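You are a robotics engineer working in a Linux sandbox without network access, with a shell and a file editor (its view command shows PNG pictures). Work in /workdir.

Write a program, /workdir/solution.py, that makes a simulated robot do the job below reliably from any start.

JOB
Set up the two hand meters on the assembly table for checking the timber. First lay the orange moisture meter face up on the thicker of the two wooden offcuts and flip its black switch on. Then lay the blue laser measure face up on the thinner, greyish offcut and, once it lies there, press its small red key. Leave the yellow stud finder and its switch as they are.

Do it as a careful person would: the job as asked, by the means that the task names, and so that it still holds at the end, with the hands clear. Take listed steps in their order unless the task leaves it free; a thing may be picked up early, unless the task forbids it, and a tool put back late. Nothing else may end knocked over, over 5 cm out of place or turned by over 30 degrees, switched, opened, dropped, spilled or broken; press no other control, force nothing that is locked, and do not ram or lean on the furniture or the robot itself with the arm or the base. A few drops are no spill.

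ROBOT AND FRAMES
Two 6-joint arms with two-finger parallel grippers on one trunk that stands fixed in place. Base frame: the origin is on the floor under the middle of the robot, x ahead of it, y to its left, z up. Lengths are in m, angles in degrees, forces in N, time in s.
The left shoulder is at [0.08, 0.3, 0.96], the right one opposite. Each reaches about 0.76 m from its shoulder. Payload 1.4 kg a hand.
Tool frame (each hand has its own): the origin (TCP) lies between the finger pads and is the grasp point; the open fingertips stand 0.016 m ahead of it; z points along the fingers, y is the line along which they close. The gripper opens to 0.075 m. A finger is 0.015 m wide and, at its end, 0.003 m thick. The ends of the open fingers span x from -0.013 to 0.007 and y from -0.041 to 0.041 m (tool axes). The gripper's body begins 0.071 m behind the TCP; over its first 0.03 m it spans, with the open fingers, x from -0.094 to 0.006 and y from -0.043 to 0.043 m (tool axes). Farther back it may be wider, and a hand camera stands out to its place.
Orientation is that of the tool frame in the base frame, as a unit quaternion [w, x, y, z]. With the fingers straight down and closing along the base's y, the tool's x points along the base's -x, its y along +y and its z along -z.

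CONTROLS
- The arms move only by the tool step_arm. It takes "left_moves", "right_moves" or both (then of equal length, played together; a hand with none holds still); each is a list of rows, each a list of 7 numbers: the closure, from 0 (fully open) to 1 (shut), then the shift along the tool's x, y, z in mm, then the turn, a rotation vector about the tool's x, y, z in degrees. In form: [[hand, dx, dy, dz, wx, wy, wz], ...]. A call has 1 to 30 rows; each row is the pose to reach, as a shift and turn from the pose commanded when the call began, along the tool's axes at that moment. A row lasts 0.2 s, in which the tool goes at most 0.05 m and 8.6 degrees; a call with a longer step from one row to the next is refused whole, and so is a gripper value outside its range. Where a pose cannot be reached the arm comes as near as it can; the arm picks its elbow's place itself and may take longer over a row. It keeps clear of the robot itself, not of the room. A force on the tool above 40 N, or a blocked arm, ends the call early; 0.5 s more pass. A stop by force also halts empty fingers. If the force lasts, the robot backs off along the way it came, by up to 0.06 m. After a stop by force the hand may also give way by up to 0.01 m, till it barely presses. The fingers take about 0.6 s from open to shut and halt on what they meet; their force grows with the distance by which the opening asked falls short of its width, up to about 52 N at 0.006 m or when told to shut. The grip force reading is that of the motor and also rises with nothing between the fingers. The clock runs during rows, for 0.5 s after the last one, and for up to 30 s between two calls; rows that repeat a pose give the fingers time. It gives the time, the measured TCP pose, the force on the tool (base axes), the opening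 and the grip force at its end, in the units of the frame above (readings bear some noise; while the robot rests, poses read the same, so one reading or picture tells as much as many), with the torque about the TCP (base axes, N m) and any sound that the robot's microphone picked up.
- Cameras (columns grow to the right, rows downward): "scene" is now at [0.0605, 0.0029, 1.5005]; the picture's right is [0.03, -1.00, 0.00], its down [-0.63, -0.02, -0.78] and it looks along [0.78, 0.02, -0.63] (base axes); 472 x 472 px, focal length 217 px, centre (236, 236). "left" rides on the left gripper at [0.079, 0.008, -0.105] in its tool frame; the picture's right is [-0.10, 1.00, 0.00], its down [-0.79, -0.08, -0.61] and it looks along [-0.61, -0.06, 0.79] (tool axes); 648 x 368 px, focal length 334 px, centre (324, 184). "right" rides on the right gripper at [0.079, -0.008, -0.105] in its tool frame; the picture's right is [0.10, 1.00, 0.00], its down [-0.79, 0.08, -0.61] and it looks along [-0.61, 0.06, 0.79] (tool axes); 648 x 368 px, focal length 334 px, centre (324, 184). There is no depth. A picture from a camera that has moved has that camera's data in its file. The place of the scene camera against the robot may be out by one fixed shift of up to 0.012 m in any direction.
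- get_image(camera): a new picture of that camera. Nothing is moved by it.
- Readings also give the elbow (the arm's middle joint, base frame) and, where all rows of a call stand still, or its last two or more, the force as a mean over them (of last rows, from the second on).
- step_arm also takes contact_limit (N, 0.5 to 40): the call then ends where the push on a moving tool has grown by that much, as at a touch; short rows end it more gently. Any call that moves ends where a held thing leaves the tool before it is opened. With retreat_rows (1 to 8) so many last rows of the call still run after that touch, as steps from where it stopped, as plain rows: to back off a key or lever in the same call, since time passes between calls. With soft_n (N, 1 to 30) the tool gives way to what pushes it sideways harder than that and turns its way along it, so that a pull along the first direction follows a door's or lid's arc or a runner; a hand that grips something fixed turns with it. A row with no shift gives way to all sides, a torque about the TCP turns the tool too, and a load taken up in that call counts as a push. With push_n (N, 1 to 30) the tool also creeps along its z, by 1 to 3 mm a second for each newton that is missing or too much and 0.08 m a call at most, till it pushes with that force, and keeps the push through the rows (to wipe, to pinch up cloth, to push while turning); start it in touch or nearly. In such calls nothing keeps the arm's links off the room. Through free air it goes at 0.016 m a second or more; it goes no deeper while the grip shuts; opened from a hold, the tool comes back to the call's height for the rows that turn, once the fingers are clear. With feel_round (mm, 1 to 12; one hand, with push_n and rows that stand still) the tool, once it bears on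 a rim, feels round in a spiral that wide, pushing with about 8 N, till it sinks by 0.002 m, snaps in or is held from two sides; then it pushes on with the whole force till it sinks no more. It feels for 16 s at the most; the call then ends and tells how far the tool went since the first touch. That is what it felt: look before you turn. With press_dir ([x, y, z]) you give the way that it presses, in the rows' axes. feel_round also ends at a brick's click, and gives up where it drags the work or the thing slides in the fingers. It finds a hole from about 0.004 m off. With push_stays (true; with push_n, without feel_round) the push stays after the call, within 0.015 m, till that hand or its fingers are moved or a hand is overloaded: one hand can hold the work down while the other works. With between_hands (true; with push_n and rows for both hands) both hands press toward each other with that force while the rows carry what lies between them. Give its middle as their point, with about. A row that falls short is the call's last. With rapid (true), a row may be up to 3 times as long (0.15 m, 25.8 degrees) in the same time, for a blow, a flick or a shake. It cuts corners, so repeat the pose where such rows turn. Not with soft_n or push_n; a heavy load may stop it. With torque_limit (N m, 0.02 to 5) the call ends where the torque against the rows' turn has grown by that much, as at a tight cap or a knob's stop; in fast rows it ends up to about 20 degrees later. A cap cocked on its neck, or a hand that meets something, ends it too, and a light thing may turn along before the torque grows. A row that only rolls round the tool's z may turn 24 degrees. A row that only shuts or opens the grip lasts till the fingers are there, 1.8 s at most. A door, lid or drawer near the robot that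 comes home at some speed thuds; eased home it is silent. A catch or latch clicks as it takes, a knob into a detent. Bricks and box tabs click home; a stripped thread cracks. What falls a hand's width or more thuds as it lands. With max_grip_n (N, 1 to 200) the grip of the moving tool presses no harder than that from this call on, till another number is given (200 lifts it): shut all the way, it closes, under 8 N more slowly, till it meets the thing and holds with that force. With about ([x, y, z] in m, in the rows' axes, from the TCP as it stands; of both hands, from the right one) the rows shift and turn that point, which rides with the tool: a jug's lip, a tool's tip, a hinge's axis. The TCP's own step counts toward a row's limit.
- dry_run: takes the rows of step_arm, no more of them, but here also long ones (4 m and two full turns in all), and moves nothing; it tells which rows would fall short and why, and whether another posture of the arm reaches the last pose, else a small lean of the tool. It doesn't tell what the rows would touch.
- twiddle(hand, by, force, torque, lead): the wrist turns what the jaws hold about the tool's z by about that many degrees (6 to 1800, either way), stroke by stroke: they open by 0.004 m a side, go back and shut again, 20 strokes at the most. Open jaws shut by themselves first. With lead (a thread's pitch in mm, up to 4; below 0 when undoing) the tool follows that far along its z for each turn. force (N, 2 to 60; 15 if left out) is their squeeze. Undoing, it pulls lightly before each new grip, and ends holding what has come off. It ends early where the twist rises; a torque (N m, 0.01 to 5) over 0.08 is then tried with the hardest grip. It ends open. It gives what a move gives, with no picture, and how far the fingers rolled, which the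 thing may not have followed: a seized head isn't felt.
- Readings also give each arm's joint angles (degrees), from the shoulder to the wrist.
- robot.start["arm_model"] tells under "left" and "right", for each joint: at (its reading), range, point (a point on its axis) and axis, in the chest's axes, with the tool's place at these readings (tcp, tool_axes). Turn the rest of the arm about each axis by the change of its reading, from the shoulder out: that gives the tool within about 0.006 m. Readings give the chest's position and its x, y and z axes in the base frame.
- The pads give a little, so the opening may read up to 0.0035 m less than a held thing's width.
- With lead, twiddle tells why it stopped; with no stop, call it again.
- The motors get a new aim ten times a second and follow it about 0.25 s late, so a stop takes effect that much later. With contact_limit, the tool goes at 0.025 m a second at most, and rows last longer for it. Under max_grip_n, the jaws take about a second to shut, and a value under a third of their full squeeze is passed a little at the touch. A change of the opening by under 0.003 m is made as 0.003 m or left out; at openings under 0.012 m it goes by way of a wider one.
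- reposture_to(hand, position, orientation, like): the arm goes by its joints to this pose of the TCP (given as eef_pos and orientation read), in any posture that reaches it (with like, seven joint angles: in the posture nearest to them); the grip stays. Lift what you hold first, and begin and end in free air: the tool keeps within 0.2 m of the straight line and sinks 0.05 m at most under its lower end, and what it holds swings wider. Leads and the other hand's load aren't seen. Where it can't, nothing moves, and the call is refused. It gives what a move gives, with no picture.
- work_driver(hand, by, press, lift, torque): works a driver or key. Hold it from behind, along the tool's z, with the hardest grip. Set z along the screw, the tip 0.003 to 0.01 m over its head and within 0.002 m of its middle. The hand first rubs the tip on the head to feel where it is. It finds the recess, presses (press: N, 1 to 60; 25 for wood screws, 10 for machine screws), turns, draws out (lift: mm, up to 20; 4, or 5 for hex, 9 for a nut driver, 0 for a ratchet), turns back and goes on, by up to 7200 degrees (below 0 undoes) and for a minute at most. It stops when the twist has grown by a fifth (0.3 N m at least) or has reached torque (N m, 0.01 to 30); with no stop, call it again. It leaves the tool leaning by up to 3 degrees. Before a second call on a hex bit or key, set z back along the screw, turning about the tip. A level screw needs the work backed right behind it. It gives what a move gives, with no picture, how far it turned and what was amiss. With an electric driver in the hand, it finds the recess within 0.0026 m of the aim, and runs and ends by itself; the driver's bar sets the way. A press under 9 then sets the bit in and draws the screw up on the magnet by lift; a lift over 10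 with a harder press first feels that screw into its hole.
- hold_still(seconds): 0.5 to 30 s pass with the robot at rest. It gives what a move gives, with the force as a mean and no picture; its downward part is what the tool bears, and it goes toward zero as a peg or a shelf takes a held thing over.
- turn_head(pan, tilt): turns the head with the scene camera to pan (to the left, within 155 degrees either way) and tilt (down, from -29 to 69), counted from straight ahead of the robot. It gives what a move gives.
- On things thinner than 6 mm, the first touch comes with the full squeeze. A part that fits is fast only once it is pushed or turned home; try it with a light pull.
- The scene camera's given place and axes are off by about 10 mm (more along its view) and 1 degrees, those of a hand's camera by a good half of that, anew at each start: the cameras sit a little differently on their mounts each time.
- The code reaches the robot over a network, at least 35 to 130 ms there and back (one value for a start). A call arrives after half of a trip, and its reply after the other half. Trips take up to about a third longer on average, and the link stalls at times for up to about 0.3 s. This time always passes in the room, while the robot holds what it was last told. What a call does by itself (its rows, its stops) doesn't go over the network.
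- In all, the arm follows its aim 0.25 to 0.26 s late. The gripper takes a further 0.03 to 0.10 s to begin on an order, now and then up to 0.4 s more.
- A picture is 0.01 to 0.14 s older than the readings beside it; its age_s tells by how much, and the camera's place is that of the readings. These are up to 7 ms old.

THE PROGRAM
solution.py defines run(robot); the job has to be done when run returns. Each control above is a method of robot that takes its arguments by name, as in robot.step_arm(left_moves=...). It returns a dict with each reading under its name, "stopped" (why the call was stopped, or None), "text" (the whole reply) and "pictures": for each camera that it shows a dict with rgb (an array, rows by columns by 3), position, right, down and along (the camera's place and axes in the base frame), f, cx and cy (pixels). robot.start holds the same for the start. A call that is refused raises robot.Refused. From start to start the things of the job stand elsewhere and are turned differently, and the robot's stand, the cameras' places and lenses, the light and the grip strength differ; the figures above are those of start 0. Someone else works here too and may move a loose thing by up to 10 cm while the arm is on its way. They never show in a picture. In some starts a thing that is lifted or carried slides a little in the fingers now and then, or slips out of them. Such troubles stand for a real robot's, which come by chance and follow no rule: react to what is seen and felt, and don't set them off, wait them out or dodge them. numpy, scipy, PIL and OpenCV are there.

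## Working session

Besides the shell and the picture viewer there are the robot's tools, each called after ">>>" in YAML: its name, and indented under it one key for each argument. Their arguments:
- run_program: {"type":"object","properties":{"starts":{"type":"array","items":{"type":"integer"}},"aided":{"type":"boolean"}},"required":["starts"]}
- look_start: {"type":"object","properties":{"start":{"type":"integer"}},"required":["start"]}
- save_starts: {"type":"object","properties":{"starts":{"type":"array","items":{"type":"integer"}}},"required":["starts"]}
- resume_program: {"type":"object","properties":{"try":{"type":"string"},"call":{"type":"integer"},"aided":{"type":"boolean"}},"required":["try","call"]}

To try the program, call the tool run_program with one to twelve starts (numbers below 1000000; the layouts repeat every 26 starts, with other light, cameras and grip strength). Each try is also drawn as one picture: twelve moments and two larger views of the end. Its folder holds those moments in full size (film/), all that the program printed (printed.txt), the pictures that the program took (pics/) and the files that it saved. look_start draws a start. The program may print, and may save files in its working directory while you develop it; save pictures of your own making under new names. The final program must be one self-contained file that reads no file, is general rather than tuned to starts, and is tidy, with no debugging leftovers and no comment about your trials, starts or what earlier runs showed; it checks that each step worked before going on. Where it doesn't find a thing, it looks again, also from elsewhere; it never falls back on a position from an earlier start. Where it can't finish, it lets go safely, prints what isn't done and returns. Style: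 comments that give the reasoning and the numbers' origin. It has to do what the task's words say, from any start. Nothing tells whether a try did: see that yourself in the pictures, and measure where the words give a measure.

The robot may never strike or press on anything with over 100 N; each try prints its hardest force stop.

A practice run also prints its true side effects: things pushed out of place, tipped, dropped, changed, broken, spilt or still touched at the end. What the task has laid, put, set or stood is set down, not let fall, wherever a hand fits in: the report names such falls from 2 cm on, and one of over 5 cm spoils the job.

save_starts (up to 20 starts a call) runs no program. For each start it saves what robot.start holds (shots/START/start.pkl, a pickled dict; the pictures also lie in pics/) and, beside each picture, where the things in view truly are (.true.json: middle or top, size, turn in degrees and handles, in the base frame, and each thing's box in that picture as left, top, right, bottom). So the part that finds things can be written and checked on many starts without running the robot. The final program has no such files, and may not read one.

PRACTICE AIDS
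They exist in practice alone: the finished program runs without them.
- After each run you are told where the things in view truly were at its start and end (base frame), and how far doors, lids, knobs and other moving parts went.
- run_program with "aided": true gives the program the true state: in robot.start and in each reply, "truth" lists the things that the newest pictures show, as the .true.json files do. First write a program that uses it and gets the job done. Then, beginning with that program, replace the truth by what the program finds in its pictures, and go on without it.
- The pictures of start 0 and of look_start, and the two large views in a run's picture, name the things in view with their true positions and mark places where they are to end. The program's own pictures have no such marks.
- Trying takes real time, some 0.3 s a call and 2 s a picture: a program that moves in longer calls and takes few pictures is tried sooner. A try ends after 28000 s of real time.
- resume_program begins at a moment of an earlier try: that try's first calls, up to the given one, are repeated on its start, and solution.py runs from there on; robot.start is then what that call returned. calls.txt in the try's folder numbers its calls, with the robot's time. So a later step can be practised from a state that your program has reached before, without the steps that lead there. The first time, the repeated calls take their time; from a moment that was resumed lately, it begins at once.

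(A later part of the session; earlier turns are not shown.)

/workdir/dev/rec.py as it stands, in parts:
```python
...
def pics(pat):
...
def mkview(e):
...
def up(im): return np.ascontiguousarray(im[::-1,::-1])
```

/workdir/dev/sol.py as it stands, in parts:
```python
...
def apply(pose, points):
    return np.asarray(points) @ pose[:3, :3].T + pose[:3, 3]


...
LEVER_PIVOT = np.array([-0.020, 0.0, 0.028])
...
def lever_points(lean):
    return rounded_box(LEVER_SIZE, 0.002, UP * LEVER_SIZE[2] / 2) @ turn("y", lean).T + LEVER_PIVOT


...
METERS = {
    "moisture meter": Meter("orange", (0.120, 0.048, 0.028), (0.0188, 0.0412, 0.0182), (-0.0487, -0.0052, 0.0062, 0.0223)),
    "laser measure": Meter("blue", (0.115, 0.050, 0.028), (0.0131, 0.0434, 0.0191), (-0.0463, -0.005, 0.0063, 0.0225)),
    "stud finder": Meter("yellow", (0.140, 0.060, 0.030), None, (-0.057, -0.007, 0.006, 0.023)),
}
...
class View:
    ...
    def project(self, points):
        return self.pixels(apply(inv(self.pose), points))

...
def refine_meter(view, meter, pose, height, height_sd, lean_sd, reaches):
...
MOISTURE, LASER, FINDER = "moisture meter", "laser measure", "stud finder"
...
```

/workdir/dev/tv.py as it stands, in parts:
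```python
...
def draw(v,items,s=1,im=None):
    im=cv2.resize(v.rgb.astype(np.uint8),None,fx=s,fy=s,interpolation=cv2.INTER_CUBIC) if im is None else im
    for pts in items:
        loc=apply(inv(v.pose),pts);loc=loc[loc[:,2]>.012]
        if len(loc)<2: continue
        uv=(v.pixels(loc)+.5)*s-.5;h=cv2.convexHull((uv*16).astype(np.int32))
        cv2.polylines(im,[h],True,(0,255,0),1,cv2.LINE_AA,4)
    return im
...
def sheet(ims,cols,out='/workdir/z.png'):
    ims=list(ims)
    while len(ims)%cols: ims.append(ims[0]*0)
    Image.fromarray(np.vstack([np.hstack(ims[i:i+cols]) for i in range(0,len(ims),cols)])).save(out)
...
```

```bash
cd /workdir/dev; cat p4.py
```

```text
# ---------------------------------------------------------------- moving an arm

METER_WEIGHT = 1.3


class Setback(Exception):
    """A step did not go as expected; the robot draws back and looks at the table afresh."""


class Arm:
    def __init__(self, robot, hand):
        self.robot, self.hand, self.reply = robot, hand, robot.start
        self.aim = self.reading()
        self.error = np.eye(4)
        self.mount = None
        self.opening, self.lift = OPEN_GAP, 0.0
        self.parked = False

    def reading(self):
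        w, x, y, z = self.reply[f"{self.hand}_orientation"]
        return frame(Rotation.from_quat([x, y, z, w]).as_matrix(), self.reply[f"{self.hand}_eef_pos"])

    def pose(self):
        return self.reading() @ self.error

    def gap(self):
        return self.reply[f"{self.hand}_finger_gap"]

    def angles(self, pose):
        return joints(self.hand, pose @ inv(self.error))[0]

    def play(self, aims):
        """Send the aims as rows; returns all that the replies said."""
        poses = []
        for aim in aims:
            poses += line(poses[-1] if poses else self.aim, aim, 0.045, 8.0)
        said = ""
        for first in range(0, len(poses), 30):
            batch = poses[first:first + 30]
            steps = np.array([difference(self.aim, pose) for pose in batch])
            rows = np.c_[np.full(len(batch), 1 - self.opening / OPEN_GAP), 1000 * steps[:, :3], np.degrees(steps[:, 3:])]
            self.reply = self.robot.step_arm(**{f"{self.hand}_moves": rows.tolist()})
            self.aim, self.parked = batch[-1], False
            said += self.reply["text"]
            if self.reply["stopped"]:
                self.aim, self.lift = self.reading(), 0.0
                raise Setback(self.reply["stopped"])
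        return said

    def follow(self, path, lift=0.0):
        """Go through the poses, a row each, and end pulling upward with `lift` newtons."""
        now, aims = joints(self.hand, self.reading())[0], []
        for pose, force in zip(path, np.linspace(self.lift, lift, len(path) + 1)[1:]):
            wanted = self.angles(pose)
            aim = wanted + PLAY * np.clip((wanted - now) / 0.0017, -1, 1)
            now = np.clip(now, aim - PLAY, aim + PLAY)
            heights = np.array([tool_at(self.hand, wanted + 1e-4 * unit)[2, 3] for unit in np.eye(6)])
            aim += force * (heights - tool_at(self.hand, wanted)[2, 3]) / 1e-4 / STIFFNESS
            aim[2], aim[3:] = max(aim[2], FOREARM_BEND + 0.12), aim[3:].clip(-WRIST_RANGE - 0.03, WRIST_RANGE + 0.03)
            aims.append(tool_at(self.hand, aim))
        self.lift = lift
        return self.play(aims + aims[-1:])

    def go(self, *stops, step=0.03, degrees=5.5, lift=0.0):
        path = [self.pose()]
        for stop in stops:
            path += line(path[-1], stop, step, degrees)
        return self.follow(path[1:], lift)

    def arc(self, start, end):
        """Poses from start to end with all joints turning evenly, which never leaves their range."""
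        a, b = self.angles(start), self.angles(end)
        count = max(len(line(start, end, 0.035, 6.0)), 2)
        return [tool_at(self.hand, a + (b - a) * k / count) @ self.error for k in range(1, count + 1)]

    def folded(self, pose):
        """Waiting pose in the same direction as the given one, high up and short of the table."""
        swing = np.degrees(self.angles(pose)[0])
        return tool(shoulder(self.hand) + turn("z", swing) @ (0.31, 0, 0.10), swing, 20)

    def travel(self, target, boxes):
        """Move through free air to the target, arching over the things as far as need be."""
        start = self.pose()
        lead = self.arc(start, self.folded(target)) if self.parked else []
        start, options = (lead or [start])[-1], []
        for rise in (0, 0.03, 0.06):
            stops = [raised(start, rise), raised(target, rise)]
            stops = [start] + [stop for stop in stops if rise and np.isfinite(strain(self.hand, stop))] + [target]
            path = [pose for a, b in zip(stops, stops[1:]) for pose in self.arc(a, b)]
            options.append((min(hand_clearance(np.array(path), self.opening, boxes).min(), 0.012) - 0.03 * rise, path))
        self.follow(lead + max(options, key=lambda option: option[0])[1])
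        if np.linalg.norm((self.pose() - target)[:3, 3]) > 0.02:
            self.aim = self.reading()
            self.go(target)

    def set_opening(self, opening):
        self.opening = opening
        self.play([self.aim] * 2)

    def park(self, boxes):
        if not self.parked:
            side = HANDS[self.hand]
            if self.pose()[2, 3] < TABLE_Z:
                self.go(tool((0.31, 0.3 * side, 1.0), 0, 0), step=0.04)
            else:
                self.travel(self.folded(self.pose()), boxes)
            self.opening = OPEN_GAP
            self.follow(self.arc(self.pose(), tool((0.24, 0.47 * side, 1.0), 45 * side, 0)))
            self.parked = True

    def view(self):
        picture = self.robot.get_image(camera=self.hand)["pictures"][self.hand]
        if self.mount is None:
            view = View(picture, camera_frame(picture))
            self.mount = fit_mount(view, view.logs.mean(2), inv(self.reading()) @ view.pose)[0]
        view = View(picture, self.pose() @ self.mount)
        for points in (finger(FINGER_HULL, -1, self.gap()), finger(FINGER_HULL, 1, self.gap()), PALM):
            view.cover(apply(self.pose(), points), 3)
        view.classify()
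        return view

    def level(self, seen, true):
        """Correct the tool's height and lean from a thing that was seen in one pose and must lie in another."""
        tool_pose = true @ inv(seen) @ self.pose()
        shift = (self.pose() - tool_pose)[:3, 3] * (1, 1, 0)
        self.error = inv(self.reading()) @ shifted(tool_pose, shift)
        return shifted(true, shift)


# ---------------------------------------------------------------- the job

def on_top(pose, base_pose, margin):
    """Whether the middle of a meter lies over the offcut, at least the margin inside its rim."""
    return (np.abs(apply(inv(base_pose), pose[:3, 3])[:2]) < OFFCUT_HALF - margin).all()


class Job:
    def __init__(self, robot):
        self.robot = robot
        self.arms = {hand: Arm(robot, hand) for hand in HANDS}
        self.world = {}
        self.scene_shift = np.zeros(3)
        self.front = None
        self.tolerance = 0.035

    def scene_view(self):
        picture = self.robot.get_image(camera="scene")["pictures"]["scene"]
        view = View(picture, shifted(camera_frame(picture), self.scene_shift))
        view.classify()
        return view

    def survey(self):
        for arm in self.arms.values():
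            arm.park(obstacles(self.world))
        self.robot.turn_head(pan=3, tilt=48)
        view, world = self.scene_view(), {}
        for name, meter in METERS.items():
            pose = find_meter(view, meter, TABLE_Z, 0.002, 1, np.array([0.62, 0.03]), 0.45)
            if pose is not None:
                world[name] = pose
        for name, pose in world.items():
            view.cover(apply(pose, METERS[name].hull), 1)
        for name, offcut in OFFCUTS.items():
            pose, quality, _ = find_offcut(view, offcut, (0.62, 0.03), 0.5, range(0, 180, 6), 0.008)
            world[name] = shifted(pose, view.along_ray(pose[:3, 3], TABLE_Z))
        for name in (MOISTURE, LASER):
            for base, offcut in OFFCUTS.items():
                if name in world:
                    middle = apply(world[name], 0.02 * UP)
                    lifted = shifted(world[name], view.along_ray(middle, middle[2] + offcut.height))
                    if on_top(lifted, world[base], 0.0):
                        world[name] = lifted
        self.world = world
        if self.front is None:
            self.front = min(apply(pose, lattice([-1, 1], [-1, 1], [0]) * half)[:, 0].min() for pose, half in obstacles(world))

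    def look_pose(self, arm, name):
        middle = apply(self.world[name], 0.014 * UP)
        heading = np.degrees(np.arctan2(*(middle - shoulder(arm.hand))[1::-1]))
        poses = np.array([tool(middle, heading, tilt) @ frame(pos=(0.035, 0, -0.15)) for tilt in range(18, 64, 3)])
        return poses[np.argmin(strain(arm.hand, poses).clip(max=9) + 0.1 * np.arange(len(poses)))]

    def look(self, arm, name):
        """Measure the meter from the hand; returns how far it is from where it was expected."""
        view, meter, expected = arm.view(), METERS[name], self.world[name]
        height = expected[2, 3]
        starts = [expected, find_meter(view, meter, height, 0.012, 3, expected[:3, 3], 0.12)]
        fits = [refine_meter(view, meter, start, height, 0.012, 3, (16, 12, 8, 5, 3, 3)) for start in starts if start is not None]
        scores = meter_score(view, meter, meter_layers(view, meter), np.array([fit[0] for fit in fits]))
        pose, quality, seen = fits[np.argmax(scores)]
        if quality < 0.4 or seen < 0.3:
            raise Setback(f"the {name} is not clearly seen")
        self.world[name] = arm.level(pose, flat(*pose[:2, 3], height, yaw_of(pose)))
        self.view = view
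        return (self.world[name] - expected)[:3, 3]

    def come_up(self, arm, name):
        """First look at a meter from the hand; it also ties the scene camera's picture to this hand."""
        arm.travel(self.look_pose(arm, name), obstacles(self.world))
        shift = self.look(arm, name)
        if np.linalg.norm(shift) > self.tolerance:
            self.tolerance += 0.005
            raise Setback(f"the {name} has been moved")
        self.scene_shift += shift
        self.front += shift[0]
        self.world = {other: pose if other == name else shifted(pose, shift) for other, pose in self.world.items()}

    def line_up(self, arm, name, local):
        """Bring the tool to a pose in the meter's frame, measuring the meter again from there."""
        arm.travel(self.world[name] @ local, obstacles(self.world))
        for _ in range(3):
            if np.linalg.norm(self.look(arm, name)) > 0.025:
                raise Setback(f"the {name} has been moved")
            if np.linalg.norm((self.world[name] @ local - arm.pose())[:3, 3]) < 0.006:
                break
            arm.go(self.world[name] @ local, step=0.015)

    def pick(self, arm, name, route):
        arm.opening = route.gap
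        self.line_up(arm, name, backed(route.pick, APPROACH))
        target = self.world[name] @ route.pick
        arm.go(backed(target, 0.04), target, step=0.014)
        if arm.pose()[2, 3] - target[2, 3] > 0.008:
            raise Setback("a finger came down on something")
        width = METERS[name].size[1]
        arm.set_opening(width - 0.009)
        if not -0.004 < arm.gap() - width < 0.008:
            raise Setback(f"the fingers did not get the {name}")

    def carry(self, arm, name, route):
        end = route.goal @ route.grip
        up, over = carry_path(self.world, name, arm.hand, arm.pose(), end, route.grip) \
            or [raised(pose, 0.03 + max(end[2, 3] - pose[2, 3], 0)) for pose in (arm.pose(), end)]
        arm.go(up, step=0.015, lift=METER_WEIGHT)
        arm.view()
        arm.go(over, step=0.02, degrees=4, lift=METER_WEIGHT)
        arm.view()
        if arm.gap() < METERS[name].size[1] - 0.005:
            raise Setback(f"the {name} slipped out")
        arm.go(end, step=0.005, lift=METER_WEIGHT)
        arm.follow([end] * 3, lift=-2.0)
        arm.follow([arm.pose()] * 2)
        arm.set_opening(METERS[name].size[1] + 0.018)
        self.world[name] = route.goal
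        self.withdraw(arm)

    def withdraw(self, arm):
        arm.go(backed(arm.pose(), APPROACH), step=0.02)

    def relocate(self, name, base):
        route = plan_move(self.world, name, base, self.front)
        if route is None:
            raise Setback(f"no hand can take the {name}")
        arm = self.arms[route.hand]
        self.come_up(arm, name)
        route = plan_move(self.world, name, base, self.front, [arm.hand])
        if route is None:
            raise Setback(f"no hand can take the {name}")
        self.pick(arm, name, route)
        self.carry(arm, name, route)

    def pinch_range(self, hand, heading):
        """Tool tilts at which the hand can hold the lever."""
        poses = self.world[MOISTURE] @ np.array([[pinch(heading, tilt, lean) for tilt in PINCH_TILTS] for lean in (-25, 25)])
        boxes = obstacles(self.world, [MOISTURE]) + boxes_of(MOISTURE, self.world[MOISTURE])[:1] + [TABLE]
        good = np.isfinite(strain(hand, poses) + strain(hand, backed(poses, 0.04))) & (clearance(poses, HAND_POINTS, boxes) > 0.008)
        return PINCH_TILTS[good.all(0)]

    def flip_switch(self):
        hand, heading = max(((hand, heading) for hand in HANDS for heading in (0, 180)),
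                            key=lambda choice: len(self.pinch_range(*choice)))
        arm = self.arms[hand]
        self.come_up(arm, MOISTURE)
        for _ in range(6):
            tilts = self.pinch_range(hand, heading)
            if len(tilts) < 3:
                raise Setback("the switch is out of reach")
            low = max(tilts[0], min(24, tilts[-1] - 33))
            arm.opening = OPEN_GAP
            self.line_up(arm, MOISTURE, backed(pinch(heading, low + 3, 0), 0.05))
            lean = lever_lean(self.view, self.world[MOISTURE])
            if lean > LEVER_THROW - 5:
                return
            stroke = min(LEVER_THROW + 5 - lean, tilts[-1] - low, 33)
            start = self.world[MOISTURE] @ pinch(heading, low + stroke if heading == 0 else low, lean)
            arm.opening = 0.036
            arm.go(backed(start, 0.035), step=0.015, degrees=4)
            arm.go(start, step=0.01)
            arm.set_opening(0.006)
            if abs(arm.gap() - LEVER_SIZE[1]) > 0.004:
                raise Setback("the fingers did not get the switch")
            hinge = self.world[MOISTURE] @ frame(pos=LEVER_PIVOT)
            start = arm.pose()
            arm.follow([start] * 2 + [hinge @ frame(turn("y", angle)) @ inv(hinge) @ start
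                                      for angle in np.linspace(0, stroke, int(stroke / 2.5) + 2)], lift=-3.0)
            arm.follow([arm.pose()] * 2)
            arm.set_opening(0.036)
            arm.go(backed(arm.pose(), 0.035), step=0.015)
        raise Setback("the switch does not stay on")

    def press_key(self):
        key = apply(self.world[LASER], KEY_TOP)
        options = []
        for hand in HANDS:
            swing = np.degrees(np.arctan2(*(key - shoulder(hand))[1::-1]))
            for heading, tilt, _ in lattice(swing + np.arange(-30, 31, 15), np.arange(22, 62, 4), [0]):
                pose = tool(key, heading, tilt) @ frame(pos=-FINGERTIP)
                clear = clearance(shifted(pose, -0.005 * UP), HAND_POINTS, obstacles(self.world) + [TABLE])
                cost = strain(hand, pose) + strain(hand, backed(pose, 0.05)) + crowding(clear - 0.005) \
                    + ((tilt - 25) / 15) ** 2 + ((heading - swing) / 30) ** 2
                options.append((cost, hand, inv(self.world[LASER]) @ pose))
        cost, hand, local = min(options, key=lambda option: option[0])
        if not np.isfinite(cost):
            raise Setback("the key is out of reach")
        arm = self.arms[hand]
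        self.come_up(arm, LASER)
        self.line_up(arm, LASER, backed(local, 0.05))
        arm.opening = 0.0
        arm.go(self.world[LASER] @ shifted(local, 0.012 * UP), step=0.012)
        self.look(arm, LASER)
        target = self.world[LASER] @ local
        said = arm.go(shifted(target, 0.01 * UP), target, step=0.004)
        said += arm.follow([shifted(target, -0.003 * UP)] * 6, lift=-7.0)
        arm.view()
        arm.follow([target] * 4)
        self.withdraw(arm)
        if "click" not in said:
            raise Setback("the key did not click")

    def laid(self, name, base):
        pose = self.world[name]
        return pose[2, 3] > TABLE_Z + OFFCUTS[base].height - 0.005 and on_top(pose, self.world[base], 0.02)

    def set_up(self, name, base, operate):
        for _ in range(8):
            try:
                self.survey()
                if name not in self.world:
                    raise Setback(f"the {name} is not in sight")
                if self.laid(name, base):
                    operate()
                    return True
                self.relocate(name, base)
            except Setback as setback:
                self.recover(setback)
        return False

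    def recover(self, setback):
        print(setback)
        for arm in self.arms.values():
            if not arm.parked:
                arm.set_opening(OPEN_GAP)
                if arm.pose()[2, 3] < 1.0:
                    self.withdraw(arm)


def run(robot):
    job = Job(robot)
    if job.set_up(MOISTURE, THICK, job.flip_switch):
        job.set_up(LASER, THIN, job.press_key)
    for arm in job.arms.values():
        arm.park(obstacles(job.world))
```

```bash
cd /workdir/dev; cat dbg.py; echo ------; cat dbg2.py | tail -15; echo -----; cat rec.py build.py tv.py; ls /workdir/runs | tail -12; ls /workdir/runs/019_start200
```

```text
# ======== development logging ========
import pickle as _pk, time as _tm, traceback as _tb
np.set_printoptions(precision=1, suppress=True, linewidth=200)
_LOG = open("log.txt", "w"); _REC = []; _TR = {}; _N = [0]; _J = []
_NM = {'moisture meter': MOISTURE, 'laser measure': LASER, 'stud finder': FINDER, 'stud offcut': THICK, 'floor plank offcut': THIN}
def _p(*a): print(*a, file=_LOG, flush=True)
def _tr(n):
    t = _TR.get(n)
    return '' if t is None else 'T[%.3f %.3f %.3f y%.0f t%s]' % (*t['centre'], wrap(t['yaw'] + (0 if 'offcut' in n else 90)), t.get('tilt'))
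def _ps(P): return '(%.3f %.3f %.3f y%.0f up %.0f)' % (*P[:3, 3], yaw_of(P), np.degrees(np.arccos(np.clip(P[2, 2], -1, 1))))
class _R:
    def __init__(s, r): s.r = r; s.start = r.start; s.Refused = r.Refused
    def __getattr__(s, k):
        def f(**kw):
            r = getattr(s.r, k)(**kw); _N[0] += 1; st = None
            if k == 'get_image':
                for t in r.get('truth') or []: _TR[_NM.get(t['name'], t['name'])] = t
                j = _J[0]; a = j.arms.get(kw['camera'])
                st = dict(world=dict(j.world), shift=j.scene_shift.copy(), who=[x.name for x in _tb.extract_stack()[-7:-1]], arm=a and dict(pose=a.pose(), mount=a.mount, gap=a.gap(), reading=a.reading()))
            _REC.append((_N[0], k, kw, r, st))
            snd = [l.strip() for l in r['text'].split('\n') if 'heard' in l]
            if r.get('stopped') or snd: _p('      !!', _N[0], r.get('stopped'), snd)
            return r
        return f
def _wrap(cls, name, after=None, before=None):
    g = globals()[name] if cls is None else getattr(cls, name)
    def f(*a, **k):
        if before: before(*a, **k)
        r = g(*a, **k)
        if after: after(r, *a, **k)
        return r
    if cls is None: globals()[name] = f
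    else: setattr(cls, name, f)
def _fol(r, s, path, lift=0.0):
    m = s.pose(); d = (m - path[-1])[:3, 3] * 1000
    _p('      #%d %s %s n%d lift %.1f miss' % (_N[0], s.hand[0], _tb.extract_stack()[-3].name + '<' + _tb.extract_stack()[-4].name, len(path), lift), d, 'D %.3f gap %.1f' % (joints(s.hand, s.reading())[1], s.gap() * 1000))
_wrap(Arm, 'follow', _fol)
_wrap(Arm, 'set_opening', lambda r, s, o: _p('      #%d grip %.0f -> %.1f' % (_N[0], o * 1000, s.gap() * 1000)))
_wrap(Job, 'survey', lambda r, s: _p('SURVEY #%d shift' % _N[0], s.scene_shift * 1000, *['\n   %s %s %s' % (n[:5], _ps(P), _tr(n)) for n, P in s.world.items()]))
def _rt(r, *a, **k):
    if r is None: return _p('  plan None')
    g = np.abs(GRIPS - r.grip).sum((1, 2)).argmin()
    _p('  plan cost %.1f' % r.cost, r.hand, GRIP_CHOICES[g] * (1, 1000, 1, 1), 'skew %.0f gap %.0f goal' % (yaw_of(r.pick @ inv(r.grip)), r.gap * 1000), _ps(r.goal))
_wrap(None, 'plan_move', _rt)
_wrap(None, 'refine_meter', lambda r, *a, **k: _p('    fit #%d q %.2f seen %.2f' % (_N[0], r[1], r[2]), _ps(r[0])))
_wrap(None, 'find_offcut', lambda r, *a, **k: _p('    offcut q %.2f seen %.2f' % (r[1], r[2]), _ps(r[0])))
_wrap(None, 'lever_lean', lambda r, *a, **k: _p('  LEVER', r, _TR.get(MOISTURE, {}).get('now'), _TR.get('moisture meter switch', {}).get('now')))
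_wrap(Job, 'look', lambda r, s, a, n, *x, **k: _p('    look', _ps(s.world[n]), _tr(n), 'E', (a.pose() - a.reading())[:3, 3] * 1000, Rotation.from_matrix(a.pose()[:3, :3] @ a.reading()[:3, :3].T).as_rotvec(degrees=True)))
_wrap(Job, 'recover', None, lambda s, e, *a: _p('SETBACK #%d' % _N[0], e, _tr(MOISTURE), _tr(LASER)))
_wrap(Job, '__init__', lambda r, s, *a: _J.append(s))
for _n in ('pick', 'carry', 'flip_switch', 'press_key'): _wrap(Job, _n, None, lambda *a, _n=_n, **k: _p('  >>', _n))
_run = run
def run(robot):
    t = _tm.process_time()
    try: _run(_R(robot))
    finally:
        _p('END cpu %.0f' % (_tm.process_time() - t)); _pk.dump((robot.start, _REC), open('rec.pkl', 'wb'))
------
_run = run
def run(robot):
    t = _tm.process_time()
    try: _run(_R(robot))
    finally:
        _p('END cpu %.0f' % (_tm.process_time() - t)); _pk.dump((robot.start, _REC), open('rec.pkl', 'wb'))

def find_offcut(view, offcut, *a):
    n = THICK if offcut.height > .03 else THIN; t = _TR[n]
    g = _TR[LASER]; view = View({'rgb': view.rgb, 'f': view.f, 'cx': view.centre[0] + .5, 'cy': view.centre[1] + .5}, view.pose); view.classify(); Q = find_meter(view, METERS[LASER], g['centre'][2] - .014, .002, 1, np.array(g['centre']), .1)
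    d = (Q[:3, 3] - g['centre']) if Q is not None and g['tilt'] < 5 else _J[0].__dict__.get('_d', np.zeros(3)); _J[0]._d = d
    return flat(t['centre'][0] + d[0], t['centre'][1] + d[1], .9, t['yaw']), 1, 1
_rr = run
def run(robot):
    _rr(robot)
-----
from sol import *
import pickle,glob,sys,time
from tv import objT,draw,sheet
from PIL import Image
np.set_printoptions(precision=3,suppress=True,linewidth=170)
NM={'moisture meter':MOISTURE,'laser measure':LASER,'stud finder':FINDER,'stud offcut':THICK,'floor plank offcut':THIN,'smoke detector':DETECTOR}
def pics(pat):
    for d in sorted(glob.glob('/workdir/runs/'+pat)):
        try: start,R=pickle.load(open(d+'/rec.pkl','rb'))
        except FileNotFoundError: continue
        tr={}
        for n,k,kw,r,st in R:
            if k=='get_image':
                tr=dict(tr);tr.update({NM.get(t['name'],t['name']):t for t in r.get('truth') or []})
                yield dict(run=d.split('/')[-1],n=n,cam=kw['camera'],pic=r['pictures'][kw['camera']],tr=tr,**st)
def mkview(e):
    if e['cam']=='scene': v=View(e['pic'],shifted(camera_frame(e['pic']),e['shift']))
    else:
        a=e['arm'];M=a['mount']
        if M is None:
            v=View(e['pic'],camera_frame(e['pic']));M=fit_mount(v,v.logs.mean(2),inv(a['reading'])@v.pose)[0]
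        v=View(e['pic'],a['pose']@M)
        for p in(finger(FINGER_HULL,-1,a['gap']),finger(FINGER_HULL,1,a['gap']),PALM): v.cover(apply(a['pose'],p),3)
    v.classify();return v
def up(im): return np.ascontiguousarray(im[::-1,::-1])
import sys,os
D='/workdir/dev/'
s=''.join(open(D+f).read() for f in('p1.py','p2.py','p3.py','p4.py') if os.path.exists(D+f))
open(D+'sol.py','w').write(s)
if len(sys.argv)>1:
    open('/workdir/solution.py','w').write(s+(open(D+sys.argv[1]).read() if sys.argv[1]!='final' else ''))
from vision import *
import pickle,glob,sys,time
from PIL import Image
np.set_printoptions(precision=4,suppress=True,linewidth=170)
def objT(t):
    n=t['name'];c=np.array(t['centre']);yaw=t['yaw']+(0 if 'offcut' in n else 90)
    R=turn('z',yaw)
    if n=='moisture meter': c=c-0.007*R[:,0]
    return frame(R,c-[0,0,t['size'][2]/2])
def readT(l,h):
    q=l[h+'_orientation'];return frame(Rotation.from_quat([q[1],q[2],q[3],q[0]]).as_matrix(),l[h+'_eef_pos'])
def draw(v,items,s=1,im=None):
    im=cv2.resize(v.rgb.astype(np.uint8),None,fx=s,fy=s,interpolation=cv2.INTER_CUBIC) if im is None else im
    for pts in items:
        loc=apply(inv(v.pose),pts);loc=loc[loc[:,2]>.012]
        if len(loc)<2: continue
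        uv=(v.pixels(loc)+.5)*s-.5;h=cv2.convexHull((uv*16).astype(np.int32))
        cv2.polylines(im,[h],True,(0,255,0),1,cv2.LINE_AA,4)
    return im
def parts(n,P,lean=-25):
    m=METERS[n];o=[m.hull]+([m.display] if m.display is not None else [])
    eye=0
    o+=m.panels
    if n=='laser measure':o.append(key_points())
    if n=='moisture meter':o.append(lever_points(lean))
    return [apply(P,x) for x in o]
def sheet(ims,cols,out='/workdir/z.png'):
    ims=list(ims)
    while len(ims)%cols: ims.append(ims[0]*0)
    Image.fromarray(np.vstack([np.hstack(ims[i:i+cols]) for i in range(0,len(ims),cols)])).save(out)
def logs(pat):
    for d in sorted(glob.glob('/workdir/runs/'+pat)):
        yield d.split('/')[-1],pickle.load(open(d+'/log.pkl','rb'))
012_start103
013_start103
013_start110
014_start103
015_start103
016_start103
017_start103
018_start200
018_start201
019_start200
019_start202
019_start203
calls.txt
film
film.png
log.txt
pics
printed.txt
rec.pkl
solution.py
```

```bash
cd /workdir/runs; grep -v "miss\|grip" 019_start200/log.txt | head -80; echo; echo ======203;  grep -v "miss\|grip" 019_start203/log.txt | head -90
```

```text
SURVEY #6 shift [0. 0. 0.] 
   moist (0.530 0.084 0.900 y-178 up 0) T[0.527 0.078 0.914 y-177 t0] 
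   laser (0.542 0.190 0.900 y-30 up 0) T[0.545 0.184 0.914 y-30 t0] 
   stud  (0.719 0.206 0.900 y79 up 0) T[0.725 0.203 0.915 y79 t0] 
   thick (0.577 -0.037 0.900 y0 up 0) T[0.580 -0.043 0.919 y0 t0] 
   thin  (0.537 0.341 0.900 y164 up 0) T[0.540 0.335 0.910 y164 t0]
  plan cost 2.8 left [180.   0.  46.   0.] skew 0 gap 75 goal (0.552 -0.037 0.938 y170 up 0)
    fit #8 q 0.80 seen 1.00 (0.531 0.077 0.903 y-173 up 4)
    fit #8 q 0.80 seen 1.00 (0.531 0.077 0.903 y-173 up 4)
    look (0.534 0.086 0.900 y-173 up 0) T[0.527 0.078 0.914 y-177 t0] E [-0.   0.  -2.6] [ 3.7 -1.4 -0.1]
  plan cost 3.0 left [180.  10.  46.   0.] skew 0 gap 75 goal (0.569 -0.035 0.938 y170 up 0)
  >> pick
    fit #10 q 0.90 seen 1.00 (0.532 0.079 0.898 y-173 up 2)
    fit #10 q 0.48 seen 0.31 (0.464 0.068 0.891 y-167 up 4)
    look (0.533 0.081 0.900 y-173 up 0) T[0.527 0.078 0.914 y-177 t0] E [ 1.1 -0.  -0.9] [ 5.4 -0.1  1.6]
  >> carry
SURVEY #25 shift [4.  2.7 0. ] 
   moist (0.568 -0.031 0.938 y163 up 0) T[0.566 -0.037 0.952 y166 t0] 
   laser (0.547 0.193 0.900 y-29 up 0) T[0.545 0.184 0.914 y-30 t0] 
   stud  (0.722 0.208 0.900 y78 up 0) T[0.725 0.203 0.915 y79 t0] 
   thick (0.582 -0.034 0.900 y0 up 0) T[0.580 -0.043 0.919 y0 t0] 
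   thin  (0.542 0.344 0.900 y164 up 0) T[0.540 0.335 0.910 y164 t0]
  >> flip_switch
    fit #27 q 0.79 seen 1.00 (0.575 -0.032 0.943 y169 up 1)
    fit #27 q 0.78 seen 1.00 (0.575 -0.032 0.943 y169 up 1)
    look (0.574 -0.032 0.938 y169 up 0) T[0.566 -0.037 0.952 y166 t0] E [ 0.7 -0.7 -4. ] [ 4.4 -2.9  0.7]
    fit #29 q 0.83 seen 0.61 (0.574 -0.039 0.937 y170 up 1)
    fit #29 q 0.83 seen 0.61 (0.574 -0.039 0.937 y170 up 1)
    look (0.574 -0.037 0.938 y170 up 0) T[0.566 -0.037 0.952 y166 t0] E [ 2.2 -0.6 -1.5] [ 5.7 -1.3  2.5]
    fit #31 q 0.85 seen 0.59 (0.573 -0.038 0.938 y170 up 0)
    fit #31 q 0.85 seen 0.59 (0.573 -0.038 0.938 y170 up 0)
    look (0.574 -0.037 0.938 y170 up 0) T[0.566 -0.037 0.952 y166 t0] E [ 2.2 -0.6 -1.4] [ 5.8 -1.4  2.5]
  LEVER -25.0 None -0.0
    fit #40 q 0.77 seen 0.59 (0.575 -0.037 0.940 y170 up 0)
    fit #40 q 0.77 seen 0.59 (0.575 -0.037 0.940 y170 up 0)
    look (0.575 -0.037 0.938 y170 up 0) T[0.567 -0.037 0.952 y166 t0] E [ 2.3 -0.6 -2.5] [ 6.  -1.3  2.8]
  LEVER -10.0 None 8.8
    fit #49 q 0.81 seen 0.58 (0.575 -0.036 0.939 y169 up 0)
    fit #49 q 0.81 seen 0.58 (0.575 -0.036 0.939 y169 up 0)
    look (0.575 -0.036 0.938 y169 up 0) T[0.567 -0.035 0.952 y165 t0] E [ 2.3 -0.6 -3. ] [ 5.9 -1.2  2.8]
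  LEVER -12.5 None 14.5
    fit #58 q 0.69 seen 0.61 (0.576 -0.035 0.938 y169 up 0)
    fit #58 q 0.69 seen 0.61 (0.576 -0.035 0.938 y169 up 0)
    look (0.576 -0.035 0.938 y169 up 0) T[0.568 -0.035 0.952 y165 t0] E [ 2.3 -0.6 -2.8] [ 5.9 -1.1  2.8]
  LEVER -17.5 None 19.9
    fit #67 q 0.82 seen 0.59 (0.575 -0.034 0.938 y170 up 0)
    fit #67 q 0.82 seen 0.59 (0.575 -0.034 0.938 y170 up 0)
    look (0.576 -0.034 0.938 y170 up 0) T[0.568 -0.033 0.952 y165 t0] E [ 2.3 -0.6 -2.3] [ 5.8 -1.3  2.8]
  LEVER -22.5 None 25.3
    fit #76 q 0.72 seen 0.56 (0.576 -0.032 0.938 y170 up 0)
    fit #76 q 0.72 seen 0.56 (0.576 -0.032 0.938 y170 up 0)
    look (0.576 -0.032 0.938 y170 up 0) T[0.568 -0.032 0.952 y166 t0] E [ 2.3 -0.6 -2.2] [ 5.8 -1.2  2.9]
  LEVER 12.5 None 25.3
SETBACK #83 the switch does not stay on T[0.568 -0.032 0.952 y166 t0] T[0.545 0.184 0.914 y-30 t0]
SURVEY #89 shift [9.7 2.3 0. ] 
   moist (0.576 -0.027 0.939 y165 up 0) T[0.568 -0.031 0.952 y166 t0] 
   laser (0.552 0.192 0.900 y-30 up 0) T[0.545 0.184 0.914 y-30 t0] 
   stud  (0.728 0.207 0.900 y79 up 0) T[0.725 0.203 0.915 y79 t0] 
   thick (0.587 -0.035 0.900 y0 up 0) T[0.580 -0.043 0.919 y0 t0] 
   thin  (0.547 0.343 0.900 y164 up 0) T[0.540 0.335 0.910 y164 t0]
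  >> flip_switch
    fit #91 q 0.80 seen 1.00 (0.577 -0.025 0.939 y169 up 1)
    fit #91 q 0.80 seen 1.00 (0.577 -0.025 0.939 y169 up 1)
    look (0.575 -0.027 0.939 y169 up 0) T[0.568 -0.031 0.952 y166 t0] E [ 1.  -0.8 -3.6] [ 4.4 -2.9  0.2]
    fit #93 q 0.83 seen 0.56 (0.576 -0.033 0.937 y170 up 1)
    fit #93 q 0.83 seen 0.56 (0.576 -0.033 0.937 y170 up 1)
    look (0.576 -0.032 0.939 y170 up 0) T[0.568 -0.031 0.952 y166 t0] E [ 2.4 -0.6 -1.3] [ 5.6 -1.3  2. ]
    fit #95 q 0.82 seen 0.59 (0.576 -0.032 0.939 y170 up 0)
    fit #95 q 0.82 seen 0.59 (0.576 -0.032 0.939 y170 up 0)
    look (0.576 -0.032 0.939 y170 up 0) T[0.568 -0.031 0.952 y166 t0] E [ 2.4 -0.5 -1.4] [ 5.8 -1.4  2. ]
  LEVER -25.0 None 31.4
    fit #104 q 0.71 seen 0.57 (0.575 -0.031 0.939 y170 up 0)
    fit #104 q 0.71 seen 0.57 (0.575 -0.031 0.939 y170 up 0)
    look (0.575 -0.031 0.939 y170 up 0) T[0.567 -0.030 0.952 y166 t0] E [ 2.4 -0.6 -1.9] [ 5.8 -1.1  2.3]
  LEVER 0.0 None 31.4
    fit #113 q 0.66 seen 0.59 (0.576 -0.030 0.939 y170 up 0)
    fit #113 q 0.66 seen 0.59 (0.576 -0.030 0.939 y170 up 0)
    look (0.576 -0.030 0.939 y170 up 0) T[0.568 -0.030 0.952 y166 t0] E [ 2.4 -0.6 -2.5] [ 5.8 -1.   2.3]
  LEVER 17.5 None 37.5
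    fit #122 q 0.81 seen 0.54 (0.577 -0.028 0.937 y169 up 0)

======203
SURVEY #6 shift [0. 0. 0.] 
   moist (0.535 -0.036 0.901 y-48 up 0) T[0.528 -0.035 0.914 y-48 t0] 
   laser (0.530 0.089 0.900 y-159 up 0) T[0.520 0.090 0.914 y-160 t0] 
   stud  (0.705 0.048 0.900 y62 up 0) T[0.692 0.051 0.915 y61 t0] 
   thick (0.557 -0.190 0.900 y179 up 0) T[0.547 -0.189 0.919 y179 t0] 
   thin  (0.656 0.220 0.900 y-180 up 0) T[0.646 0.221 0.910 y-180 t0]
  plan cost 7.6 right [ 0.  0. 52.  8.] skew 9 gap 75 goal (0.557 -0.190 0.938 y-1 up 0)
    fit #8 q 0.88 seen 1.00 (0.519 -0.029 0.901 y-45 up 1)
    fit #8 q 0.88 seen 1.00 (0.519 -0.029 0.901 y-45 up 1)
    look (0.521 -0.029 0.901 y-45 up 0) T[0.528 -0.035 0.914 y-48 t0] E [ 0.   0.  -0.9] [-0.1 -0.7 -0. ]
  plan cost 6.3 right [ 0.  0. 46.  8.] skew 9 gap 75 goal (0.543 -0.182 0.938 y-1 up 0)
  >> pick
    fit #10 q 0.75 seen 1.00 (0.584 -0.058 0.897 y-45 up 2)
    fit #10 q 0.79 seen 1.00 (0.585 -0.059 0.897 y-45 up 3)
    look (0.588 -0.056 0.901 y-45 up 0) T[0.591 -0.066 0.914 y-47 t0] E [ 0.3 -0.1 -0.1] [ 1.5 -2.6 -0.2]
SETBACK #10 the moisture meter has been moved T[0.591 -0.066 0.914 y-47 t0] T[0.520 0.090 0.914 y-160 t0]
SURVEY #16 shift [-14.2   7.3   0. ] 
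   moist (0.587 -0.060 0.900 y-47 up 0) T[0.591 -0.066 0.914 y-47 t0] 
   laser (0.516 0.097 0.900 y-159 up 0) T[0.520 0.090 0.914 y-160 t0] 
   stud  (0.691 0.055 0.900 y62 up 0) T[0.692 0.051 0.915 y61 t0] 
   thick (0.543 -0.182 0.900 y179 up 0) T[0.547 -0.189 0.919 y179 t0] 
   thin  (0.642 0.228 0.900 y-180 up 0) T[0.646 0.221 0.910 y-180 t0]
  plan cost 11.2 left [  0. -10.  46.   0.] skew 9 gap 75 goal (0.537 -0.057 0.900 y0 up 0)
    fit #18 q 0.90 seen 1.00 (0.586 -0.058 0.898 y-49 up 1)
    fit #18 q 0.90 seen 1.00 (0.586 -0.058 0.898 y-49 up 1)
    look (0.586 -0.061 0.900 y-49 up 0) T[0.591 -0.066 0.914 y-47 t0] E [ 0.  -0.   1.5] [-1.2 -0.   0. ]
  plan cost 11.3 left [  0. -10.  46.   0.] skew 9 gap 75 goal (0.536 -0.058 0.900 y0 up 0)
  >> pick
    fit #20 q 0.80 seen 1.00 (0.588 -0.059 0.900 y-49 up 0)
    fit #20 q 0.80 seen 1.00 (0.588 -0.059 0.900 y-49 up 0)
    look (0.587 -0.059 0.900 y-49 up 0) T[0.591 -0.066 0.914 y-47 t0] E [-0.2  0.1  2.1] [-1.6  0.3 -0.2]
  >> carry
SURVEY #35 shift [-15.3   6.8   0. ] 
   moist (0.533 -0.062 0.901 y-3 up 0) T[0.542 -0.062 0.914 y-3 t0] 
   laser (0.515 0.096 0.900 y-159 up 0) T[0.520 0.090 0.914 y-160 t0] 
   stud  (0.690 0.055 0.900 y62 up 0) T[0.692 0.051 0.915 y61 t0] 
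   thick (0.542 -0.183 0.900 y179 up 0) T[0.547 -0.189 0.919 y179 t0] 
   thin  (0.641 0.227 0.900 y-180 up 0) T[0.646 0.221 0.910 y-180 t0]
  plan cost 1.3 right [ 0.  0. 34.  0.] skew 0 gap 75 goal (0.542 -0.183 0.938 y-1 up 0)
    fit #37 q 0.84 seen 1.00 (0.533 -0.056 0.902 y-1 up 3)
    fit #37 q 0.84 seen 1.00 (0.533 -0.056 0.902 y-1 up 3)
    look (0.534 -0.062 0.901 y-1 up 0) T[0.542 -0.062 0.914 y-3 t0] E [ 0.2  0.2 -0.7] [ 0.2 -0.6 -1. ]
  plan cost 1.3 right [ 0.  0. 34.  0.] skew 0 gap 75 goal (0.542 -0.183 0.938 y-1 up 0)
  >> pick
    fit #39 q 1.00 seen 0.81 (0.534 -0.061 0.900 y-2 up 1)
    fit #39 q 1.00 seen 0.81 (0.534 -0.061 0.900 y-2 up 1)
    look (0.534 -0.060 0.901 y-2 up 0) T[0.542 -0.062 0.914 y-3 t0] E [ 0.4  0.1 -0.7] [ 0.7 -1.  -1. ]
  >> carry
SURVEY #54 shift [-14.5   6.9   0. ] 
   moist (0.546 -0.185 0.939 y2 up 0) T[0.549 -0.180 0.952 y-2 t0] 
   laser (0.515 0.096 0.900 y-159 up 0) T[0.520 0.090 0.914 y-160 t0] 
   stud  (0.690 0.053 0.900 y62 up 0) T[0.692 0.051 0.915 y61 t0] 
   thick (0.542 -0.183 0.900 y179 up 0) T[0.547 -0.189 0.919 y179 t0] 
   thin  (0.641 0.227 0.900 y-180 up 0) T[0.646 0.221 0.910 y-180 t0]
  >> flip_switch
    fit #56 q 0.90 seen 1.00 (0.541 -0.178 0.938 y-0 up 1)
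    fit #56 q 0.90 seen 1.00 (0.541 -0.178 0.938 y-0 up 1)
    look (0.540 -0.179 0.939 y-0 up 0) T[0.549 -0.180 0.952 y-2 t0] E [0.2 0.2 0. ] [ 0.  -0.6 -1.1]
    fit #58 q 0.97 seen 0.83 (0.541 -0.179 0.938 y-0 up 0)
    fit #58 q 0.97 seen 0.83 (0.541 -0.179 0.938 y-0 up 0)
    look (0.541 -0.179 0.939 y-0 up 0) T[0.549 -0.180 0.952 y-2 t0] E [0.3 0.1 0.1] [ 0.3 -0.8 -1.1]
  LEVER -25.0 None -0.0
    fit #67 q 1.00 seen 0.80 (0.542 -0.176 0.939 y-0 up 0)
    fit #67 q 1.00 seen 0.80 (0.542 -0.176 0.939 y-0 up 0)
    look (0.542 -0.176 0.939 y-0 up 0) T[0.550 -0.178 0.952 y-2 t0] E [ 0.2  0.1 -0.5] [ 0.4 -1.  -1.1]
  LEVER 0.0 None 32.8
    fit #76 q 0.96 seen 0.94 (0.554 -0.172 0.939 y-0 up 1)
    fit #76 q 0.96 seen 0.94 (0.554 -0.172 0.939 y-0 up 1)
    look (0.553 -0.172 0.939 y-0 up 0) T[0.561 -0.174 0.952 y-2 t0] E [ 0.2  0.1 -0.3] [ 0.4 -0.4 -1.1]
    fit #78 q 0.95 seen 0.80 (0.552 -0.173 0.938 y-0 up 0)
    fit #78 q 0.95 seen 0.80 (0.553 -0.173 0.938 y-0 up 0)
    look (0.553 -0.173 0.939 y-0 up 0) T[0.561 -0.174 0.952 y-2 t0] E [0.3 0.1 0.3] [ 0.2 -0.7 -1.1]
  LEVER 5.0 None 50.0
    fit #87 q 0.95 seen 0.98 (0.570 -0.170 0.939 y-0 up 0)
    fit #87 q 0.95 seen 0.98 (0.570 -0.170 0.939 y-0 up 0)
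    look (0.569 -0.169 0.939 y-0 up 0) T[0.577 -0.171 0.952 y-2 t0] E [0.2 0.1 0.3] [ 0.5 -0.4 -1.1]
    fit #89 q 0.94 seen 0.78 (0.569 -0.171 0.938 y-0 up 0)
    fit #89 q 0.94 seen 0.78 (0.569 -0.171 0.938 y-0 up 0)
    look (0.570 -0.171 0.939 y-0 up 0) T[0.577 -0.171 0.952 y-2 t0] E [0.2 0.1 0.6] [ 0.5 -0.7 -1.1]
  LEVER 5.0 None 50.0
    fit #98 q 0.95 seen 1.00 (0.588 -0.167 0.939 y-1 up 0)
    fit #98 q 0.95 seen 1.00 (0.588 -0.167 0.939 y-1 up 0)
    look (0.588 -0.167 0.939 y-1 up 0) T[0.596 -0.169 0.952 y-2 t0] E [0.2 0.1 0.8] [ 0.6 -0.5 -1.1]
    fit #100 q 0.95 seen 0.77 (0.589 -0.170 0.938 y-1 up 0)
    fit #100 q 0.95 seen 0.77 (0.589 -0.170 0.938 y-1 up 0)
    look (0.590 -0.171 0.939 y-1 up 0) T[0.596 -0.169 0.952 y-2 t0] E [0.2 0.1 0.7] [ 0.4 -0.8 -1.1]
  LEVER 2.5 None 50.0
    fit #109 q 0.87 seen 0.95 (0.605 -0.168 0.939 y-1 up 0)
    fit #109 q 0.87 seen 0.95 (0.605 -0.168 0.939 y-1 up 0)
    look (0.605 -0.167 0.939 y-1 up 0) T[0.612 -0.170 0.952 y-3 t0] E [0.2 0.1 0.6] [ 0.7 -0.5 -1.1]
```

```bash
cd /workdir/dev; python3 build.py; cat > t30.py <<'E'
from rec import *
ims=[]
for e in pics('019*'):
    if e['cam']!='scene' and 'flip_switch' in e['who'] and (e['run'][-3:],e['n']) in [('200',31),('200',49),('200',76),('200',91),('203',58),('203',67),('203',78),('203',89)]:
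        v=mkview(e);P=e['world'][MOISTURE]
        P,q,s=refine_meter(v,METERS[MOISTURE],P,P[2,3],.012,3,(16,12,8,5,3,3))
        now=e['tr'].get('moisture meter switch',{}).get('now')
        c=v.project(apply(P,LEVER_PIVOT+[0.01,0,0.005])).astype(int)
        im=draw(v,[apply(P,lever_points(-25+now))],2)
        im=cv2.copyMakeBorder(im,200,200,200,200,cv2.BORDER_CONSTANT)
        im=up(im[2*c[1]+200-150:2*c[1]+200+150,2*c[0]+200-150:2*c[0]+200+150])
        cv2.putText(im,'%s %d %.0f'%(e['run'][-3:],e['n'],now),(5,20),0,.6,(255,0,0),2)
        ims.append(im)
sheet(ims,4)
E
python3 t30.py
```

```text
(no output)
```

View /workdir/z.png

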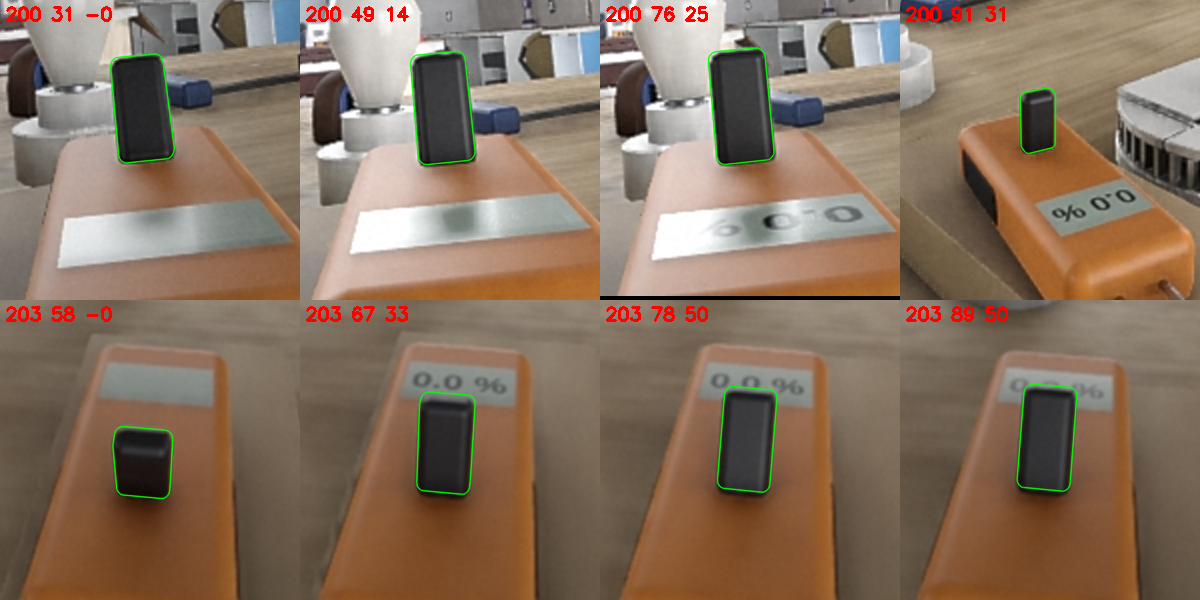

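```bash
cd /workdir/dev; cat > t31.py <<'E'
from rec import *
ims=[];k=0
for e in pics('019*'):
    if e['cam']!='scene' and e['who'][-2:]==['carry','view']:
        k+=1
        if k%2==0:
            im=up(e['pic']['rgb']).copy()
            cv2.putText(im,'%s %d'%(e['run'][-3:],e['n']),(5,20),0,.6,(255,0,0),2)
            ims.append(cv2.resize(im,None,fx=.75,fy=.75,interpolation=cv2.INTER_AREA))
print(len(ims));sheet(ims[:9],3)
E
python3 t31.py
```

```text
8
```

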